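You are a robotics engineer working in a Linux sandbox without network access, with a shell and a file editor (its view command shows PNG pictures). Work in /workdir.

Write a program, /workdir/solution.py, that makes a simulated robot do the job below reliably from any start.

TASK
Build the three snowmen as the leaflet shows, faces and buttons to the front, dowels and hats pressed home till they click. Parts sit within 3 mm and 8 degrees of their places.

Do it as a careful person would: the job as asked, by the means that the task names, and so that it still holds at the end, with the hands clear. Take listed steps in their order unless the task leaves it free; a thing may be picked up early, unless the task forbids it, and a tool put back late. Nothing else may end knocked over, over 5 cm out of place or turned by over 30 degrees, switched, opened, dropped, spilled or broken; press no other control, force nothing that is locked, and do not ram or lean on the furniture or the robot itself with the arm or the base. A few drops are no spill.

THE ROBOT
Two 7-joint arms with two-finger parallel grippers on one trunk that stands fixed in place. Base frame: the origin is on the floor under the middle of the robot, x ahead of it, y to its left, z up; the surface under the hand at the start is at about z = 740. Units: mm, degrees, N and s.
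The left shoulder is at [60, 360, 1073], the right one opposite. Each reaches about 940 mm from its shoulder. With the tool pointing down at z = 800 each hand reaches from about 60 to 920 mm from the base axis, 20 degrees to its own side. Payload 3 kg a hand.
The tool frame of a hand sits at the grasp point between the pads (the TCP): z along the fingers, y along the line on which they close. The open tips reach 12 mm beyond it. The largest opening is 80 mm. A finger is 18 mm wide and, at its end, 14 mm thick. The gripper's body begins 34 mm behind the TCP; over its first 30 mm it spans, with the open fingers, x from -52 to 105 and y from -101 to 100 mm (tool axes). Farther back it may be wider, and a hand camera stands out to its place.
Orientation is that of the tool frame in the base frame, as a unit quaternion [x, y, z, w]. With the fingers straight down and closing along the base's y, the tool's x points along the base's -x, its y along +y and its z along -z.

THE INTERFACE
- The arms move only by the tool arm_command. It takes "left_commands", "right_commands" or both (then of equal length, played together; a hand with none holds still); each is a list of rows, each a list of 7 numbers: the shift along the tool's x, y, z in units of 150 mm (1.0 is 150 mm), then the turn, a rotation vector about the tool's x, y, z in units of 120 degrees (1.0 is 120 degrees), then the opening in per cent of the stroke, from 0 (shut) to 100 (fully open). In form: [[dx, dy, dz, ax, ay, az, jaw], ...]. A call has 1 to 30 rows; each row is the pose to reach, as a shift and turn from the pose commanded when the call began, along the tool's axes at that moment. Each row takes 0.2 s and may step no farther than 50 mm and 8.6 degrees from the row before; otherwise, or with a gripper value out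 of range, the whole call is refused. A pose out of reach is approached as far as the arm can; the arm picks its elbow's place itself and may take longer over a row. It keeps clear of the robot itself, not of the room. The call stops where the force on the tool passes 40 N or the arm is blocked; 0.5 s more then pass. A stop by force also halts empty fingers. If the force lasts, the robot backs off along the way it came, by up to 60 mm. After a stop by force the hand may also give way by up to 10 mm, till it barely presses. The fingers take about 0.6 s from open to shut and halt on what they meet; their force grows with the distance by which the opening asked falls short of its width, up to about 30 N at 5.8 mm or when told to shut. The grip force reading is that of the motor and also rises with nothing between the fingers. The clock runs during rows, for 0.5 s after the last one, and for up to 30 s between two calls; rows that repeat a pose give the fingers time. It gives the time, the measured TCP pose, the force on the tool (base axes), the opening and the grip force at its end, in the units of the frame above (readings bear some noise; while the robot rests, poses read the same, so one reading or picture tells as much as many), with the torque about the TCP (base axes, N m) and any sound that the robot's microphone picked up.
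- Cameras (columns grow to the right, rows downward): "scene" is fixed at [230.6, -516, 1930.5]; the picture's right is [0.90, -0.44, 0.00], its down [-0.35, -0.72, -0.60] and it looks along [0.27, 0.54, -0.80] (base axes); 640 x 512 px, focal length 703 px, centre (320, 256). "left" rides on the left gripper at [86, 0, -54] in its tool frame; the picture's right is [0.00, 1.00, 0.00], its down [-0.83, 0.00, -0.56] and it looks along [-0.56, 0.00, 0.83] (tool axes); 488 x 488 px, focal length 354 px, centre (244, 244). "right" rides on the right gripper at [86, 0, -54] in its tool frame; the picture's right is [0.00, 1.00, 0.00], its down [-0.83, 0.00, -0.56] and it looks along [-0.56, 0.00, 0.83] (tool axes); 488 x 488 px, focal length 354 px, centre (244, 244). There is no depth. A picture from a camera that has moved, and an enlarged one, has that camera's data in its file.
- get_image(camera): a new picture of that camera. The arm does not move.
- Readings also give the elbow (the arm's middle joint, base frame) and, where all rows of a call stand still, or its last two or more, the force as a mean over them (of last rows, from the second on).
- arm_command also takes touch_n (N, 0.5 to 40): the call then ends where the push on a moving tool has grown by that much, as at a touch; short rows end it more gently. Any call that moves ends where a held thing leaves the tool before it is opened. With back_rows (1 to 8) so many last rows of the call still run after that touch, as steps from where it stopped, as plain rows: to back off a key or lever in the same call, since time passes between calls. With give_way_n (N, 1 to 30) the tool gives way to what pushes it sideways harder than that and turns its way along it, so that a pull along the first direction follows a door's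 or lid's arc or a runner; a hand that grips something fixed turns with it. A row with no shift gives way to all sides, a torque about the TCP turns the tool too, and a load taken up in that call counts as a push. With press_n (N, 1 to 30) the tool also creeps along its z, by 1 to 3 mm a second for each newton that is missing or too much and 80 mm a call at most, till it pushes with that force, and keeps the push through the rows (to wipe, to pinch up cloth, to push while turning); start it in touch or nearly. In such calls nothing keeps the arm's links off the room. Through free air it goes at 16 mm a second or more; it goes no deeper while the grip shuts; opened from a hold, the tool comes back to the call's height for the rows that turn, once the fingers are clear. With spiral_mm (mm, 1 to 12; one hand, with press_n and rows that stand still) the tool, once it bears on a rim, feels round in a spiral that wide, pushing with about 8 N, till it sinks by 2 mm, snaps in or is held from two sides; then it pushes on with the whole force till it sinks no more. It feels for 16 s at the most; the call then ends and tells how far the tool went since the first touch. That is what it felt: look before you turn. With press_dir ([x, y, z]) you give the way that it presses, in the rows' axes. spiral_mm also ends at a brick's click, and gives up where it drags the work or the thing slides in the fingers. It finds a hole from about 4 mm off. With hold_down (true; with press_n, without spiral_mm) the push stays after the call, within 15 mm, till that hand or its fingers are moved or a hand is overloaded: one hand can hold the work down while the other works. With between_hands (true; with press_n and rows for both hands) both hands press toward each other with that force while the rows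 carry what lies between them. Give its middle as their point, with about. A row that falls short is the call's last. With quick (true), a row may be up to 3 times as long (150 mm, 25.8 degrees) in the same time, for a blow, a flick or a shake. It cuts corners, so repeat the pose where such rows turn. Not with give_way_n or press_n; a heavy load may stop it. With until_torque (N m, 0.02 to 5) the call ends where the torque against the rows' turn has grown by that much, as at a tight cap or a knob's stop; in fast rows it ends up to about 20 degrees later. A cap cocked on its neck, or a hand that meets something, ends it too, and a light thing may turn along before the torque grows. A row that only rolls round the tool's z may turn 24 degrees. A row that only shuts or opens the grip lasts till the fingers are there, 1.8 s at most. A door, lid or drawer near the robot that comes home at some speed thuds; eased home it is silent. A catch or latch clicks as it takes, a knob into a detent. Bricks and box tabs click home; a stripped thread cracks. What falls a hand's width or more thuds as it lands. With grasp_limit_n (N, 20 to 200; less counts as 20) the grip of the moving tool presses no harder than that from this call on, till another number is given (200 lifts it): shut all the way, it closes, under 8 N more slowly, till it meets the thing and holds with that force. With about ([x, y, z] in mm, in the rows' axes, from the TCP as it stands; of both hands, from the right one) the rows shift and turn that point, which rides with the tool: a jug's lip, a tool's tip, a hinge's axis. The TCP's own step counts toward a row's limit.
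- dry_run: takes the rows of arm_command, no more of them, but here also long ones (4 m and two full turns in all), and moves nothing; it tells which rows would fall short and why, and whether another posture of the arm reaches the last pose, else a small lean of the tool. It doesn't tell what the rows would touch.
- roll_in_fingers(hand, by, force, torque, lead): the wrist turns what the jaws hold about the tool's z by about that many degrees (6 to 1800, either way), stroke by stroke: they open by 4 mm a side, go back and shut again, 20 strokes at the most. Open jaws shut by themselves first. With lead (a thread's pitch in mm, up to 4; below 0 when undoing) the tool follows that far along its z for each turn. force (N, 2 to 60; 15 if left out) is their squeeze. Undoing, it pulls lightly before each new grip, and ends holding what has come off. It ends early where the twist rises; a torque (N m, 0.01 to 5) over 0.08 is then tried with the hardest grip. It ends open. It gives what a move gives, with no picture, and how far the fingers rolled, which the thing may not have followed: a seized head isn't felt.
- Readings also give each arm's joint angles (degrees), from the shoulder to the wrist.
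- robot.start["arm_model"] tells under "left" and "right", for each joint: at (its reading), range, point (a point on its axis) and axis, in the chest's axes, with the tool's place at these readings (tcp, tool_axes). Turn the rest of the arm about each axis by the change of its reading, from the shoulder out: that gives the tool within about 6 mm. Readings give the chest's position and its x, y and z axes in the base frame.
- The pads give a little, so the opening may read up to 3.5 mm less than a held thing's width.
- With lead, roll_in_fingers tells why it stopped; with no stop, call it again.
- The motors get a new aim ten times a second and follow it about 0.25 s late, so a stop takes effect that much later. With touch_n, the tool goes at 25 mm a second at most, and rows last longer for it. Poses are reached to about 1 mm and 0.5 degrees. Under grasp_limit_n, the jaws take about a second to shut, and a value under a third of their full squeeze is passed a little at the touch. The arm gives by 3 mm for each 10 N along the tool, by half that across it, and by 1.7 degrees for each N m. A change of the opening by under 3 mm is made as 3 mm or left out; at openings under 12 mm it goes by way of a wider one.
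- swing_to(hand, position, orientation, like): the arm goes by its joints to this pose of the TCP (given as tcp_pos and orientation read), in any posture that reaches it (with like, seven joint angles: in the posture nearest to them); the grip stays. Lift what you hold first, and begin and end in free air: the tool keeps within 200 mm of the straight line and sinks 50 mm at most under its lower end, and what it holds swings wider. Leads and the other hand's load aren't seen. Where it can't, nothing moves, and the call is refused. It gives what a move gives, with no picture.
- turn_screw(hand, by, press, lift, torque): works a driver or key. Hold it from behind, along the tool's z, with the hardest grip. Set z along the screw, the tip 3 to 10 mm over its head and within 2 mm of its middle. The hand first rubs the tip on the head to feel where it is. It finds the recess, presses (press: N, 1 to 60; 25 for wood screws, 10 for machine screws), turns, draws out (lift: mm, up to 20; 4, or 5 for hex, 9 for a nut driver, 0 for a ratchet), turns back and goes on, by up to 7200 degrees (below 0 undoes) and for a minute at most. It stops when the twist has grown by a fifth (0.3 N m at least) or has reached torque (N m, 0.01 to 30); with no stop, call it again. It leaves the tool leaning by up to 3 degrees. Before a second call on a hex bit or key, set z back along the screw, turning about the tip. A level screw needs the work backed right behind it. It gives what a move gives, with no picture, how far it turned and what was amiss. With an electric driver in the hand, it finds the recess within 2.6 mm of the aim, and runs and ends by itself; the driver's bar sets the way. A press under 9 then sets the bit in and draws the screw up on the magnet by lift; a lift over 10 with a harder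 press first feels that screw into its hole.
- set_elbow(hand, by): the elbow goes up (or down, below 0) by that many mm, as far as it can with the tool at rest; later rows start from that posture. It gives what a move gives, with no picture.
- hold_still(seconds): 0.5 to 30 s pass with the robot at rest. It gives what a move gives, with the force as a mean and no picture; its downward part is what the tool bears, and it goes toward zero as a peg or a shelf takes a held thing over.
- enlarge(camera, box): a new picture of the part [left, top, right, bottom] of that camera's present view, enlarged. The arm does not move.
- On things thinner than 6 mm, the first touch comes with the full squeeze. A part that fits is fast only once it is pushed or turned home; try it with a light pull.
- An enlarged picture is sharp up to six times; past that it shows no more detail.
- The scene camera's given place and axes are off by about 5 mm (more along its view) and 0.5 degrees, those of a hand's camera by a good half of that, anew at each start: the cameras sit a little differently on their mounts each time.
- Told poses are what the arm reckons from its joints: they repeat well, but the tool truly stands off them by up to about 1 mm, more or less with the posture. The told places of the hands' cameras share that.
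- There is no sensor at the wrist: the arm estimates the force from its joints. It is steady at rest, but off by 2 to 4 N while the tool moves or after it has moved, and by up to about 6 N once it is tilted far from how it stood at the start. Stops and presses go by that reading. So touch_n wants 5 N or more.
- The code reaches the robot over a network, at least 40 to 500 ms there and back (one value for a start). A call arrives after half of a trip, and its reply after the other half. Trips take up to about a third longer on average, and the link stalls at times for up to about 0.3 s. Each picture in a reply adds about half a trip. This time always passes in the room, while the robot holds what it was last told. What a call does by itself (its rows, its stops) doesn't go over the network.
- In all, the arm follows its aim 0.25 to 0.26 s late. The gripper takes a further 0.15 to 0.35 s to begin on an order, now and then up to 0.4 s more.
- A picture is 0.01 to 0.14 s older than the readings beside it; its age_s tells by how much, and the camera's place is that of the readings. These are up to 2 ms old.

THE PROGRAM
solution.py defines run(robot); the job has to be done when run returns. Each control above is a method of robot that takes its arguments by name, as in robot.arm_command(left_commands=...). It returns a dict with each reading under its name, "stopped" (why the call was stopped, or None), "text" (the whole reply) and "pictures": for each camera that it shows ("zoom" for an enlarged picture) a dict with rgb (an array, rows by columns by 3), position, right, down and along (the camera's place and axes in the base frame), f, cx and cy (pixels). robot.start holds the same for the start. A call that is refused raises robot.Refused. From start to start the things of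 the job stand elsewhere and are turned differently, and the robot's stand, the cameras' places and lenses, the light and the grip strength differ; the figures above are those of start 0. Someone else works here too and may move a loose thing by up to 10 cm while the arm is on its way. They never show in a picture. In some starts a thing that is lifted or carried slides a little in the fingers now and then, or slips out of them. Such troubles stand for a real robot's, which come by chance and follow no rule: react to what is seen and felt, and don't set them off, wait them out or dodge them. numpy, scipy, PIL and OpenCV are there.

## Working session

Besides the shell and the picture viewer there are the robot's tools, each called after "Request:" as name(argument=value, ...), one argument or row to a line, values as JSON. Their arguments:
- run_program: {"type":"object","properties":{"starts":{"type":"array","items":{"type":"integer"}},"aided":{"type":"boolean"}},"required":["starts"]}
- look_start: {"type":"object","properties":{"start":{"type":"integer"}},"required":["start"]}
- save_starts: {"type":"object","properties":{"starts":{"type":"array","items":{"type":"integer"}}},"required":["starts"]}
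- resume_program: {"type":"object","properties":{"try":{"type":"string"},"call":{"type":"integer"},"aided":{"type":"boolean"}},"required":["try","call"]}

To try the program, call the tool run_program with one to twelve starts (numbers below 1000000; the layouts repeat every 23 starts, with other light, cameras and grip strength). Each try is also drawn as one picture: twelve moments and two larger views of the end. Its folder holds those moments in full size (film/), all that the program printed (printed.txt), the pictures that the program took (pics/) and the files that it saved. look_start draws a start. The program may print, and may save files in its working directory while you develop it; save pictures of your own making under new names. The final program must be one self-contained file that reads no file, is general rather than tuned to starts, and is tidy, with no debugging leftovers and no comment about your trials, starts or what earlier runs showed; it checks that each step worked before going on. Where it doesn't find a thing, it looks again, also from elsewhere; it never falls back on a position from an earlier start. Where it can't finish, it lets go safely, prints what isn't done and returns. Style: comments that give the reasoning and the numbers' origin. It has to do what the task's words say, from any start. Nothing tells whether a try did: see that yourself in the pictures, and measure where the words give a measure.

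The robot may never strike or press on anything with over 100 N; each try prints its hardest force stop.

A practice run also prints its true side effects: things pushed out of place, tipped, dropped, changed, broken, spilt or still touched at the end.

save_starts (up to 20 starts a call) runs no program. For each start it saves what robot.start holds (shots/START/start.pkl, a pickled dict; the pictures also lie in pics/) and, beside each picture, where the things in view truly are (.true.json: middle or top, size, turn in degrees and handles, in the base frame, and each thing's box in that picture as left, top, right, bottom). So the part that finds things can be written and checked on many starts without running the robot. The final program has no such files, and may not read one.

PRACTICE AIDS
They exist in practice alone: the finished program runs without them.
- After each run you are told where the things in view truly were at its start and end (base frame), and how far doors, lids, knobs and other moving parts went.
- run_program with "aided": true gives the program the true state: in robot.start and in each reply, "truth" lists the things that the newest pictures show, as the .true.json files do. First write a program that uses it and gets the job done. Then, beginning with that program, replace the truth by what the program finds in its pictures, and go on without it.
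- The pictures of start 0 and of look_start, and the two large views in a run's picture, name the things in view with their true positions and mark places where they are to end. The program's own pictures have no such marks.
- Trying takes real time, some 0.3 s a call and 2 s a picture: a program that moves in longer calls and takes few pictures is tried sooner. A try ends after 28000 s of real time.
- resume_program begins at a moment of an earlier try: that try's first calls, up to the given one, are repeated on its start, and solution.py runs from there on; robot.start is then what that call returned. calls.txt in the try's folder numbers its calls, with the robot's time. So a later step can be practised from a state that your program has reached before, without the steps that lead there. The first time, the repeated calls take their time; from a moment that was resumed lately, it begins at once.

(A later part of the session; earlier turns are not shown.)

```bash
cd /workdir && wc -l src/*.py && cat src/00_head.py src/a_kin.py src/b_parts.py
```

```text
   23 src/00_head.py
   86 src/a_kin.py
  110 src/b_parts.py
  160 src/c_world.py
  219 src/d_vision.py
  302 src/e_find.py
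  217 src/f_arm.py
 1117 total
"""Builds the three bead snowmen of the leaflet.

Order (the leaflet's): dowels, balls, bellies, scarves, heads, hats, each colour on its own socket.
Every part is found in the hand cameras' pictures, taken with a grasp that a collision model shows
to be free both where the part lies and where it goes, measured again in the fingers, set in place
and checked. A part that lies the wrong way for that is first set down better on a free spot.
Units: mm, degrees, N.
"""
from collections import namedtuple
from itertools import product

import cv2
import numpy as np
from scipy.optimize import least_squares
from scipy.sparse.csgraph import dijkstra
from scipy.spatial.distance import cdist
from scipy.spatial.transform import Rotation

X, Y, Z = np.eye(3)


# ---------------------------------------------------------------- geometry

def unit(v):
    v = np.asarray(v, float)
    return v / np.maximum(np.linalg.norm(v, axis=-1, keepdims=True), 1e-9)


def turn(axis, degrees):
    """Rotation matrices about an axis; takes one angle or many."""
    vector = np.asarray(degrees, float)[..., None] * unit(axis)
    matrices = Rotation.from_rotvec(vector.reshape(-1, 3), degrees=True).as_matrix()
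    return matrices.reshape(vector.shape[:-1] + (3, 3))


def turn_between(a, b):
    """Rotation vector (degrees, base axes) that takes orientation a to orientation b."""
    relative = b @ np.swapaxes(a, -1, -2)
    vector = Rotation.from_matrix(relative.reshape(-1, 3, 3)).as_rotvec(degrees=True)
    return vector.reshape(relative.shape[:-2] + (3,))


def align(a, b):
    """The least rotations that take directions a to directions b."""
    axis = np.cross(a, b)
    return turn(axis + 1e-7 * np.cross(a, (0.6, 0.8, 0.01)), angle(a, b))


def angle(a, b):
    return np.degrees(np.arccos(np.clip(np.sum(unit(a) * unit(b), axis=-1), -1, 1)))


def grid(*values):
    """All combinations of the values, as one flat array for each."""
    return [array.ravel() for array in np.meshgrid(*values, indexing='ij')]


class Chain:
    """Kinematics of one arm, from the model that the robot tells. Works on many postures at once."""

    def __init__(self, model, chest_position, chest_axes):
        chest = np.array(chest_axes, float).T
        self.at = np.array(model['at'], float)
        self.low, self.high = np.array(model['range'], float).T
        self.points = np.array(model['point']) @ chest.T + chest_position
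        self.axes = unit(np.array(model['axis']) @ chest.T)
        self.tcp = chest @ model['tcp'] + chest_position
        self.tool_axes = Rotation.from_matrix(chest @ np.array(model['tool_axes']).T).as_matrix()
        self.cross = np.array([np.cross(np.eye(3), axis) for axis in self.axes])

    def links(self, q):
        """Rigid motion (rotations, shifts) of each link away from the model's own posture."""
        change = np.radians(np.atleast_2d(q) - self.at)[..., None, None]
        local = np.eye(3) + np.sin(change) * self.cross + (1 - np.cos(change)) * (self.cross @ self.cross)
        R, t = np.empty_like(local), np.empty(local.shape[:3])
        last_R, last_t = np.eye(3), np.zeros(3)
        for i, point in enumerate(self.points):
            R[:, i] = last_R @ local[:, i]
            t[:, i] = last_t + last_R @ point - R[:, i] @ point
            last_R, last_t = R[:, i], t[:, i]
        return R, t

    def tool(self, q):
        R, t = self.links(q)
        return R[:, 6] @ self.tcp + t[:, 6], R[:, 6] @ self.tool_axes

    def solve(self, q, p, R, rounds=25, keep=0.0):
        """Damped least squares from postures q to tool poses (p, R), `keep` degrees inside the joint ranges.

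        Returns the postures and what they miss the poses by (mm; a degree counts as 3.5 mm).
        """
        q = np.atleast_2d(q).astype(float)
        low, high = self.low + keep, self.high - keep
        for i in range(rounds + 1):
            LR, Lt = self.links(q)
            tcp = LR[:, 6] @ self.tcp + Lt[:, 6]
            error = np.hstack([p - tcp, 200 * np.radians(turn_between(LR[:, 6] @ self.tool_axes, R))])
            miss = np.linalg.norm(error, axis=1)
            if i == rounds or miss.max() < 0.05:
                return q, miss
            axes = np.einsum('nijk,ik->nij', LR, self.axes)
            arms = tcp[:, None] - np.einsum('nijk,ik->nij', LR, self.points) - Lt
            J = np.concatenate([np.cross(axes, arms), 200 * axes], axis=2)
            for _ in range(2):
                system = np.swapaxes(J, 1, 2) @ J + 30 * np.eye(6)
                step = np.degrees(J @ np.linalg.solve(system, error[..., None]))[..., 0]
                J = J * ~((q <= low) & (step < 0) | (q >= high) & (step > 0))[..., None]
            step /= np.maximum(1, np.abs(step).max(axis=1, keepdims=True) / 25)
            q = np.clip(q + step, low, high)


# ---------------------------------------------------------------- the kit

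COLOURS = ('red', 'green', 'blue')
BEADS = ('ball', 'belly', 'head')
STEPS = ('dowel', 'ball', 'belly', 'scarf', 'head', 'hat')

# Sizes of the kit's parts, measured in enlarged pictures.
SOCKET_ALONG = {'red': 86.5, 'green': -3.5, 'blue': -86.5}     # from the middle of the base, to its left
SOCKET_RING, SOCKET_DEPTH = 12.0, 15.0                         # radius of the painted ring; depth of the hole
DOWEL_LENGTH = {'red': 155.0, 'green': 137.0, 'blue': 120.0}
DOWEL_RADIUS, DOWEL_PAINT = 4.0, 32.0
BEAD_DIAMETER = {'red': (55, 45, 36), 'green': (47, 38, 31), 'blue': (39, 32, 27)}
BEAD_FLAT, BEAD_MOUTH = 0.89, 6.15                             # height over diameter; radius of the countersink
SCARF_RADIUS, SCARF_HEIGHT = {'red': 18.0, 'green': 15.8, 'blue': 14.0}, 8.0
HAT_SIZE = {'red': (19.3, 12.0, 26.0), 'green': (17.6, 10.9, 23.5), 'blue': (15.9, 9.7, 21.0)}  # brim, crown, height
HAT_BRIM = 3.0


def circle(radius, count):
    return radius * direction(np.arange(count) * 360 / count, 0)


def direction(azimuth, elevation):
    a, e = np.radians(azimuth), np.radians(elevation)
    return np.stack(np.broadcast_arrays(np.cos(e) * np.cos(a), np.cos(e) * np.sin(a), np.sin(e)), axis=-1)


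class Piece:
    """A convex solid of revolution of one material, from its profile of (height, radius) pairs."""

    def __init__(self, material, profile):
        self.material = material
        self.span = profile[0][0], profile[-1][0]
        self.points = np.vstack([circle(r, 40) + h * Z for h, r in profile])


def disc(material, radius):
    return [Piece(material, [(0, radius), (0.01, radius)])]


class Shape:
    """One part of the kit. Its frame has z up along the hole and, for beads, x out of the face.

    pieces: what it looks like; balls: spheres (x, y, z, radius) that stand for it in collision tests;
    low, high: its ends along z; grips: (height, width) where the fingers can close on it;
    rests: the tilts at which it lies still on a table; marks: (material, place) of a bead's spots.
    """

    def __init__(self, kind, colour):
        self.kind, self.colour, self.name = kind, colour, f'{colour} {kind}'
        self.is_bead = kind in BEADS
        {'dowel': self.dowel, 'scarf': self.scarf, 'hat': self.hat}.get(kind, self.bead)()
        self.points = np.vstack([piece.points for piece in self.pieces])
        self.low, self.high = self.points[:, 2].min(), self.points[:, 2].max()
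        self.balls = np.array(self.balls, float)
        self.reach = np.linalg.norm(self.points, axis=1).max()

    def stand(self, R):
        """Height of the origin over the surface that the part lies on, when turned so."""
        return -(R[..., 2, :] @ self.points.T).min(axis=-1)

    def dowel(self):
        """The origin is the middle of the painted tip."""
        r, top = DOWEL_RADIUS, DOWEL_PAINT / 2
        foot = top - DOWEL_LENGTH[self.colour]
        self.pieces = [Piece(None, [(foot, r - 1.2), (foot + 1.5, r), (-top, r)]),
                       Piece(self.colour, [(-top, r), (top - 2.5, r), (top, r - 1.8)])]
        self.balls = [(0, 0, h, r + 0.3) for h in np.linspace(foot + r + 0.3, top - r, 26)]
        self.grips, self.rests = [(0, 2 * r), (-20, 2 * r)], [90]

    def scarf(self):
        r, h = SCARF_RADIUS[self.colour], SCARF_HEIGHT / 2
        self.pieces = [Piece(self.colour, [(-h, r - 1.8), (1.8 - h, r), (h - 1.8, r), (h, r - 1.8)])]
        self.balls = [(*point, h) for point in circle(r - h, 12)]
        self.grips, self.rests = [(0, 2 * r)], [0]

    def hat(self):
        """The origin is the middle of the crown's black upper part."""
        brim, crown, height = HAT_SIZE[self.colour]
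        band = HAT_BRIM + 0.35 * (height - HAT_BRIM)
        low = -(band + height) / 2
        self.pieces = [Piece('black', [(low, brim), (low + HAT_BRIM, brim)]),
                       Piece(self.colour, [(low + HAT_BRIM, crown), (low + band, crown)]),
                       Piece('black', [(low + band, crown - 0.3), (low + height - 0.8, crown + 0.2),
                                       (low + height, crown - 0.6)])]
        self.balls = [(0, 0, low + height / 2, min(crown, height / 2))]
        self.balls += [(*point + (low + 1.5) * Z, 1.5) for point in circle(brim - 1.5, 28)]
        self.balls += [(*point + (low + height - 4) * Z, 4) for point in circle(crown - 3.7, 8)]
        self.grips = [(0, 2 * crown), (low + HAT_BRIM / 2, 2 * brim)]
        self.rests = [0, 90 + np.degrees(np.arctan2(brim - crown, height - HAT_BRIM)), 180]

    def bead(self):
        """A sphere about the origin, cut flat at both ends. Its side is faceted, so it also rests aslant."""
        r = self.radius = BEAD_DIAMETER[self.colour][BEADS.index(self.kind)] / 2
        angles = np.linspace(-1, 1, 17) * np.arcsin(BEAD_FLAT)
        self.pieces = [Piece('white', list(zip(r * np.sin(angles), r * np.cos(angles))))]
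        self.balls = [(0, 0, 0, r)]
        self.grips, self.rests = [(0, 2 * r)], [0, 42, 67, 90, 113, 138, 180]
        spots = {'ball': [(0, 7)], 'belly': [(0, 33.5), (0, 7), (0, -18.5)], 'head': [(-46, -5), (46, -5)]}[self.kind]
        self.marks = [(self.colour, (r + 1.1) * direction(*spot)) for spot in spots]
        if self.kind == 'head':
            self.marks += [('black', (r + 0.8) * direction(side, 18)) for side in (-21.5, 21.5)]
            self.marks += [('orange', (r + 3.5) * direction(0, -2))]
            self.balls += [(r + 2, 0, 0, 3), (r + 6, 0, 0, 2), (r + 10, 0, 0, 1.5)]


SHAPES = {(kind, colour): Shape(kind, colour) for kind in STEPS for colour in COLOURS}
BEAD_SHAPES = [shape for shape in SHAPES.values() if shape.is_bead]
```

```bash
cd /workdir && cat src/c_world.py src/d_vision.py
```

```text
# ---------------------------------------------------------------- the bench, and what may collide

class Box:
    """A box from its x, y and z ranges, turned by `lean` degrees about y through its middle."""

    def __init__(self, x, y, z, lean=0.0):
        ranges = np.array([x, y, z], float)
        self.middle, self.half, self.axes = ranges.mean(axis=1), np.abs(np.diff(ranges)[:, 0]) / 2, turn(Y, lean)

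    def distance(self, points):
        """Distance of points from the box; below zero inside it."""
        beyond = np.abs((points - self.middle) @ self.axes) - self.half
        outside = np.maximum(beyond, 0)
        return np.sqrt(np.einsum('...i,...i', outside, outside)) + np.minimum(beyond.max(axis=-1), 0)

    def entry(self, origin, rays):
        """How far along each ray from the origin the box begins; inf where the ray passes it."""
        start, rays = (origin - self.middle) @ self.axes, rays @ self.axes + 1e-9
        a, b = (-self.half - start) / rays, (self.half - start) / rays
        near, far = np.minimum(a, b).max(axis=-1), np.maximum(a, b).min(axis=-1)
        return np.where((near < far) & (near > 0), near, np.inf)

    def grid(self, spacing=np.inf):
        """Its corners, and points along its edges."""
        ticks = [np.linspace(-1, 1, 2 + int(2 * half / spacing)) for half in self.half]
        points = np.stack(np.meshgrid(*ticks), axis=-1).reshape(-1, 3)
        return self.middle + (points[(np.abs(points) == 1).sum(axis=1) >= 2] * self.half) @ self.axes.T


# The fixed furniture, measured in pictures from the middle of the snowmen's base (x back, y left).
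TABLE_TOP, BASE_TOP = 740.0, 770.0
SURFACES = [Box((-1000, 1000), (-1500, 1500), (0, TABLE_TOP)),
            Box((-113, 210), (-440, 440), (0, 749)),                          # work board
            Box((-40, 40), (-130, 130), (0, BASE_TOP)),
            *(Box((137, 153), (y - 8, y + 8), (0, 756)) for y in (-70, 0, 70))]  # the scarves' stands
RACK_TOP, RACK_FLOOR, RACK_HOLES = 772.0, 753.0, (-379.5, -319.5, -259.5)
RACK = Box((127, 163), (-407, -231), (0, RACK_TOP))
OBSTACLES = [RACK,
             Box((-52, 52), (-145, 145), (0, 761)),                           # stops round the base
             Box((-1000, 1000), (536, 900), (0, 2500)),                       # left wall
             Box((445, 900), (-1500, 1500), (0, 2500)),                       # back wall
             Box((303, 363), (-252, 135), (712, 1012), lean=28.7),            # leaflet
             Box((265, 500), (-1500, 300), (1020, 1115)),                     # chalk shelf
             Box((-700, 60), (425, 600), (1255, 1350)),                       # coat pegs
             Box((225, 430), (265, 465), (0, 775)),                           # crumpled cloth
             Box((235, 400), (325, 410), (0, 805)),
             Box((262, 400), (305, 430), (0, 848)),
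             Box((100, 430), (-900, -455), (0, 790))]                         # towel
TABLE_RANGE = np.array([(-375, 430), (-620, 520)])

# The hand in its tool frame: the spans that the robot tells, refined from pictures.
HAND = [Box((-20.5, 20.5), (-101, 101), (-56, -34)), Box((-26, 26), (-101, 101), (-80, -56)),
        Box((-32, 32), (-104, 101), (-107, -80)), Box((-45, 45), (-45, 45), (-160, -107)),
        Box((-32, 32), (-104, 84), (-145, -107)), Box((-52, -20), (-16, 16), (-80, -44)),
        Box((81, 105), (-13, 13), (-76, -52), lean=-34),                      # camera
        Box((28, 84), (-5, 5), (-86.5, -76.5), lean=-22)]                     # its stalk
HAND_POINTS = np.vstack([box.grid(30) for box in HAND])
CAMERA_PLACE, CAMERA_LEAN = np.array([86.0, 0, -54]), 34.2
WIDEST = 80.0


def fingers(gap):
    """The two fingertips and the two finger bodies at that opening."""
    return [Box(x, side * (gap / 2 + np.array(y)), z) for side in (-1, 1)
            for x, y, z in [((-9, 9), (0, 14), (-6, 12)), ((-10.5, 10.5), (3, 26), (-34, -6))]]


def hand_axes(azimuth, pitch, roll=0.0):
    """Tool axes with the camera's side toward `azimuth` and the fingers leaning that way by `pitch`."""
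    return turn(Z, azimuth) @ turn(X, roll) @ turn(-Y, pitch) @ np.diag([1.0, -1, -1])


def carried(balls, p, R):
    """Spheres (x, y, z, radius) given in a frame, at one or many poses of that frame."""
    centres = np.asarray(p)[..., None, :] + balls[:, :3] @ np.swapaxes(R, -1, -2)
    return np.concatenate([centres, np.broadcast_to(balls[:, 3:], centres.shape[:-1] + (1,))], axis=-1)


def between(balls, others):
    """Least distance of each set of spheres (n, m, 4) from the other spheres."""
    flat = balls.reshape(-1, 4)
    apart = cdist(flat[:, :3], others[:, :3]) - flat[:, 3:] - others[:, 3]
    return apart.reshape(len(balls), -1).min(axis=1, initial=FAR)


FAR = 60.0      # clearances beyond this are of no interest


class Thing:
    """A part on the bench. Till a bead's spots are seen, its shape is a guess by size and its turn is open."""

    def __init__(self, shape, p, R):
        self.shape, self.p, self.R = shape, p, R
        self.named = self.oriented = not shape.is_bead
        self.built = False
        self.pixel = np.inf         # pixel size (mm) of the finest picture that has placed it
        self.hint = None            # the way its face seemed to look in a distant picture

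    def balls(self):
        return carried(self.shape.balls if self.oriented else self.shape.balls[:1], self.p, self.R)


class Bench:
    """Where the base and the parts are."""

    def __init__(self):
        self.origin, self.axes = np.zeros(3), np.eye(3)
        self.things = []

    def local(self, points):
        return (points - self.origin) @ self.axes

    def point(self, x, y, z):
        return self.origin + self.axes @ np.array([x, y, z], float)

    def socket(self, colour):
        return self.point(0, SOCKET_ALONG[colour], BASE_TOP)

    def ground(self, points):
        """Height of the surface under the points."""
        xy = self.local(points)[..., :2]
        return np.max([(box.middle[2] + box.half[2]) * (np.abs(xy - box.middle[:2]) < box.half[:2]).all(axis=-1)
                       for box in SURFACES], axis=0)

    def on_table(self, points):
        xy = self.local(points)[..., :2]
        return ((xy > TABLE_RANGE[:, 0]) & (xy < TABLE_RANGE[:, 1])).all(axis=-1)

    def seat(self, shape):
        """The pose that the leaflet gives a part; a bead's face looks to the base's front."""
        below = [SHAPES[kind, shape.colour] for kind in STEPS[1:STEPS.index(shape.kind)]]
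        foot = -SOCKET_DEPTH if shape.kind == 'dowel' else sum(part.high - part.low for part in below)
        return self.socket(shape.colour) + (foot - shape.low) * Z, self.axes @ turn(Z, 180)

    def balls(self, skip=()):
        return np.vstack([np.zeros((0, 4))] + [thing.balls() for thing in self.things if thing not in skip])

    def room(self, balls, boxes=SURFACES + OBSTACLES):
        """Least distance of each set of spheres (n, m, 4) from the furniture."""
        centres, radii = self.local(balls[..., :3]), balls[..., 3]
        middles = centres.mean(axis=1)
        extent = (np.linalg.norm(centres - middles[:, None], axis=2) + radii).max(axis=1)
        least = np.full(len(balls), FAR)
        for box in boxes:
            near = box.distance(middles) - extent < least
            least[near] = np.minimum(least[near], (box.distance(centres[near]) - radii[near]).min(axis=1))
        return least

    def hand_room(self, p, R, gap, skip=()):
        """Least distance of the hand, at each pose, from the furniture and the parts."""
        boxes = HAND + fingers(gap)
        points = np.vstack([HAND_POINTS] + [box.grid(10) for box in boxes[len(HAND):]])
        least = self.room(carried(np.column_stack([points, np.zeros(len(points))]), p, R))
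        balls = self.balls(skip)
        pose, ball = np.nonzero(cdist(p - 55 * R[:, :, 2], balls[:, :3]) - balls[:, 3] < 140 + least[:, None])
        local = np.einsum('ni,nij->nj', balls[ball, :3] - p[pose], R[pose])
        np.minimum.at(least, pose, np.min([box.distance(local) for box in boxes], axis=0) - balls[ball, 3])
        return least


# ---------------------------------------------------------------- pictures

# Tones as (log red/green, log blue/green), which shade changes little; lit and shaded samples of each.
TONES = {
    'white': [(0.04, -0.06), (0.09, -0.16), (-0.07, -0.06)],
    'wood': [(0.18, -0.36), (0.25, -0.50), (0.33, -0.66), (0.37, -0.43), (0.47, -0.55), (0.30, -0.30)],
    'mat': [(-0.41, -0.22), (-0.48, -0.02), (-0.27, -0.16)],
    'red': [(0.55, -0.04), (0.75, -0.05), (0.95, -0.15), (0.72, -0.22)],
    'green': [(-0.28, -0.43), (-0.22, -0.65), (-0.40, -0.55), (-0.17, -0.36)],
    'blue': [(-0.30, 0.35), (-0.16, 0.20), (-0.45, 0.50)],
    'orange': [(0.60, -0.72), (0.75, -0.70), (0.72, -0.95)],
}


def sample(image, uv):
    """The image's values at pixel positions (..., 2), interpolated."""
    flat = np.ascontiguousarray(uv.reshape(-1, uv.shape[-2], 2), np.float32)
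    values = cv2.remap(image, flat, None, cv2.INTER_LINEAR, borderMode=cv2.BORDER_REPLICATE)
    return values.reshape(uv.shape[:-1] + image.shape[2:])


class View:
    """A picture, its camera, and what each pixel seems to be made of."""

    def __init__(self, picture, mount=np.zeros(6), white=np.full(3, 200.0)):
        self.f = picture['f']
        self.centre = np.array([picture['cx'], picture['cy']]) - 0.5
        self.told = np.array(picture['position']), Rotation.from_matrix(
            np.column_stack([picture['right'], picture['down'], picture['along']])).as_matrix()
        self.remount(mount)
        self.rgb = cv2.GaussianBlur(picture['rgb'].astype(np.float32), (0, 0), 0.9) * np.float32(200 / white)
        self.size = np.array(self.rgb.shape[1::-1])
        self.robot = np.zeros(self.rgb.shape[:2], np.uint8)      # pixels that the robot hides
        self.hide(np.zeros((0, 4)))
        log = np.log(self.rgb + 2)
        a, b = log[..., 0] - log[..., 1], log[..., 2] - log[..., 1]
        apart = {name: np.min([(a - ta) ** 2 + (b - tb) ** 2 for ta, tb in tones], axis=0)
                 for name, tones in TONES.items()}
        nearest = np.min(list(apart.values()), axis=0)
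        like = {name: np.exp((nearest - d) / 0.02) for name, d in apart.items()}
        total = sum(like.values())
        self.share = {name: value / total for name, value in like.items()}
        # Black parts read 25 to 60 where the white fingers read 200; shaded beads and wood are brighter.
        self.light = log.max(axis=2)
        dark = 1 / (1 + np.exp((self.light - np.log(62)) / 0.13))
        self.share['black'] = dark * (1 - sum(self.share[name] for name in COLOURS))
        self.share['white'] *= 1 - dark

    def remount(self, mount):
        """Applies the mount's error: a shift (mm) and a turn (degrees) in the camera's own axes."""
        position, axes = self.told
        self.eye = position + axes @ mount[:3]
        self.axes = axes @ Rotation.from_rotvec(mount[3:], degrees=True).as_matrix()

    def project(self, points):
        local = (points - self.eye) @ self.axes
        return self.centre + self.f * local[..., :2] / np.maximum(local[..., 2:], 1)

    def ray(self, uv):
        uv = (np.asarray(uv, float) - self.centre) / self.f
        return unit(np.concatenate([uv, np.ones_like(uv[..., :1])], axis=-1) @ self.axes.T)

    def at_height(self, uv, z):
        ray = self.ray(uv)
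        return self.eye + ray * (z - self.eye[2]) / np.minimum(ray[..., 2:], -1e-3)

    def pixel(self, point):
        """Size of a pixel (mm) at that point."""
        return (point - self.eye) @ self.axes[:, 2] / self.f

    def discs(self, image, balls, values):
        """Fills the outlines of spheres, the nearer ones last."""
        local = (balls[:, :3] - self.eye) @ self.axes
        distance = np.linalg.norm(local, axis=1)
        for i in np.argsort(-distance):
            if local[i, 2] > max(balls[i, 3], 0.3 * distance[i]):
                radius = self.f * balls[i, 3] * distance[i] / local[i, 2] ** 2
                middle = np.rint(self.project(balls[i, :3])).astype(int).tolist()
                cv2.circle(image, middle, int(radius + 1), float(values[i]), -1)

    def hide(self, balls):
        """From now on, what lies behind these spheres counts as hidden."""
        self.front = np.full(self.robot.shape, np.inf, np.float32)
        self.discs(self.front, balls, np.linalg.norm(balls[:, :3] - self.eye, axis=1) - 0.7 * balls[:, 3])
        self.front[self.robot > 0] = 0

    def shows(self, points):
        """Which points fall in the picture and aren't hidden."""
        uv = np.rint(self.project(points)).astype(int)
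        inside = ((uv >= 1) & (uv < self.size - 1)).all(axis=-1)
        uv = np.clip(uv, 0, self.size - 1)
        return inside & (self.front[uv[..., 1], uv[..., 0]] > np.linalg.norm(points - self.eye, axis=-1))

    def blobs(self, material, within=True):
        """The patches of a material, each as an array of its pixels' positions."""
        count, labels, stats, _ = cv2.connectedComponentsWithStats(
            ((self.share[material] > 0.5) & (self.robot == 0) & within).astype(np.uint8))
        return [np.argwhere(labels[top:top + rows, left:left + columns] == label)[:, ::-1] + (left, top)
                for label, (left, top, columns, rows, area) in enumerate(stats) if label and area >= 6]

    def paint(self, image, points, value):
        """Fills the convex outline of the points; returns the indices of its corners."""
        uv = np.clip(self.project(points), -5000, 5000).astype(np.float32)
        corners = cv2.convexHull(uv, returnPoints=False)[:, 0]
        cv2.fillConvexPoly(image, np.rint(uv[corners] * 8).astype(np.int32), value, shift=3)
        return corners

    def draw(self, pieces, p, R):
        """The pieces from far to near, a picture of their numbers (from 1), and their outlines in space."""
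        eye = R[:, 2] @ (self.eye - p)
        pieces = sorted(pieces, key=lambda piece: -abs(eye - np.clip(eye, *piece.span)))
        labels, loops = np.zeros_like(self.robot), []
        for label, piece in enumerate(pieces, 1):
            points = p + piece.points @ R.T
            corners = self.paint(labels, points, label)
            loops.append(points[np.append(corners, corners[0])])
        return pieces, labels, loops

    def match(self, pieces, p, R):
        """How much of the part is in sight, and how much of that has the part's colours (0 to 1 each)."""
        pieces, labels, _ = self.draw(pieces, p, R)
        shown, shares = [], []
        for label, piece in enumerate(pieces, 1):
            if piece.material:
                points = p + piece.points @ R.T
                shown.append(self.shows(points).mean())
                share = self.share[piece.material][
                    (labels == label) & (self.front > np.linalg.norm(points.mean(axis=0) - self.eye))]
                # The root of the area gives a small piece, such as a hat's band, its say.
                shares.append((share.sum() / max(len(share), 1), np.sqrt(len(share)) + 1e-6))
        return np.mean(shown), np.average([share for share, _ in shares], weights=[size for _, size in shares])

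    def outline(self, pieces, p, R, count=64):
        """Per piece: its material, points on its visible outline, and their outward normals across the view."""
        pieces, labels, loops = self.draw(pieces, p, R)
        materials = np.array(['nothing'] + [str(piece.material) for piece in pieces])
        step = max(0.6, 1.5 * self.pixel(p))
        for label, (piece, loop) in enumerate(zip(pieces, loops), 1):
            run = np.append(0, np.cumsum(np.linalg.norm(np.diff(self.project(loop), axis=0), axis=1)))
            at = (np.arange(count)[:, None] + [0.5, 0.3, 0.7]) * run[-1] / count
            points, before, after = np.stack([np.interp(at.T, run, column) for column in loop.T], axis=-1)
            normals = unit(np.cross(after - before, points - self.eye))
            normals *= np.sign(np.sum(normals * (points - loop.mean(axis=0))))
            sides = points + np.array([-step, step])[:, None, None] * normals
            uv = np.clip(np.rint(self.project(sides)).astype(int), 0, self.size - 1)
            inner, outer = labels[uv[..., 1], uv[..., 0]]
            keep = self.shows(sides).all(axis=0) & (inner == label) & (materials[outer] != materials[label])
            if keep.any():
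                yield piece.material, points[keep], normals[keep]

    def edges(self, material, points, normals, reach):
        """How far along each normal the picture's edge lies, and how clear it is (0 to 1).

        An edge counts where the material ends; bare wood on wood has only its step in brightness.
        """
        pixel = self.pixel(points.mean(axis=0))
        reach = max(reach, 2.5 * pixel)
        step = max(0.7 * pixel, reach / 16)
        n = int(np.ceil(reach / step))
        offsets = np.arange(-n - 3, n + 4) * step
        uv = self.project(points[:, None] + offsets[:, None] * normals[:, None])
        rgb = sample(self.rgb, uv)
        slope = np.linalg.norm(rgb[:, 2:] - rgb[:, :-2], axis=2)
        if material is None:
            wide = np.linalg.norm(rgb[:, 5:-1] - rgb[:, 1:-5], axis=2) / (rgb[:, 3:-3].mean(axis=2) + 20)
            clear = np.clip(wide / 0.2, 0, 1)
        else:
            share = sample(self.share[material], uv)
            clear = np.clip((share[:, :-6] - share[:, 6:]) / 0.5, 0, 1)
        score = clear * np.sqrt(slope[:, 2:-2]) * np.exp(-0.7 * (offsets[3:-3] / reach) ** 2)
        best, rows = score.argmax(axis=1), np.arange(len(points))
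        near = slope[rows[:, None], best[:, None] + np.arange(5)]
        near = (near - near.min(axis=1, keepdims=True)) ** 2 + 1e-6
        return offsets[best + 3] + step * (near @ np.arange(-2, 3)) / near.sum(axis=1), clear[rows, best]


Fit = namedtuple('Fit', 'p R support swell')


def fit(pieces, p, R, views, reach=4.0, slack=(50, 50, 50), slack_axes=np.eye(3), tilt_slack=0.01,
        pivot=0.0, swell_slack=0.2):
    """Moves a part from pose (p, R) till its outline lies on the pictures' edges.

    The slacks tell how far the start is to be trusted: the place of the point `pivot` mm up its axis
    (mm along slack_axes), its tilt (degrees) and its size (mm). Returns the pose, the share of the
    outline that the pictures bear out, and by how much the outline is wider than the part's.
    """
    anchor, axis0, swell, support = p + pivot * R[:, 2], R[:, 2], 0.0, 0.0
    for reach in reach * np.array([1, 0.7, 0.45, 0.3, 0.2]):
        rows, wanted, weights, good = [], [], [], []
        for view in views:
            tolerance = max(0.4, view.pixel(p))
            for material, points, normals in view.outline(pieces, p, R):
                offsets, clear = view.edges(material, points + swell * normals, normals, max(reach, 1.0))
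                rows.append(np.column_stack([normals, np.radians(np.cross(points - p, normals)), 1 + 0 * clear]))
                wanted.append(offsets)
                weights.append(clear ** 2 * (0.4 / tolerance) ** 2)
                good.append(clear * (np.abs(offsets) < 1.5 * tolerance))
        if sum(map(len, rows)) < 12:
            return Fit(p, R, 0.0, 0.0)
        rows, wanted, weights = np.vstack(rows), np.concatenate(wanted), np.concatenate(weights)
        support = np.concatenate(good).mean()
        # The trust in the start, as further equations in the shift, the turn and the swell.
        prior = np.zeros((8, 7))
        prior[:3, :6] = slack_axes.T @ np.hstack([np.eye(3), np.radians(np.cross(np.eye(3), pivot * R[:, 2]).T)])
        prior[3:7, 3:], prior[7, 3:6] = np.eye(4), R[:, 2]
        pull = np.r_[(anchor - p - pivot * R[:, 2]) @ slack_axes, np.degrees(np.cross(R[:, 2], axis0)), -swell, 0]
        trust = 1 / np.r_[slack, [tilt_slack] * 3, swell_slack, 0.1]
        prior, pull, change = prior * trust[:, None], pull * trust, np.zeros(7)
        for scale in np.maximum(np.array([1, 0.5, 0.25, 0.25]) * reach, 0.7):
            # Errors along an outline are alike, so a point counts as one of 0.7 mm, not of 0.1 mm.
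            w = weights / (1 + ((wanted - rows @ change) / scale) ** 2) ** 2 / 0.7 ** 2
            change = np.linalg.solve(rows.T @ (w[:, None] * rows) + prior.T @ prior,
                                     rows.T @ (w * wanted) + prior.T @ pull)
        p, swell = p + change[:3], swell + change[6]
        R = Rotation.from_rotvec(change[3:6], degrees=True).as_matrix() @ R
    return Fit(p, R, support, swell)
```

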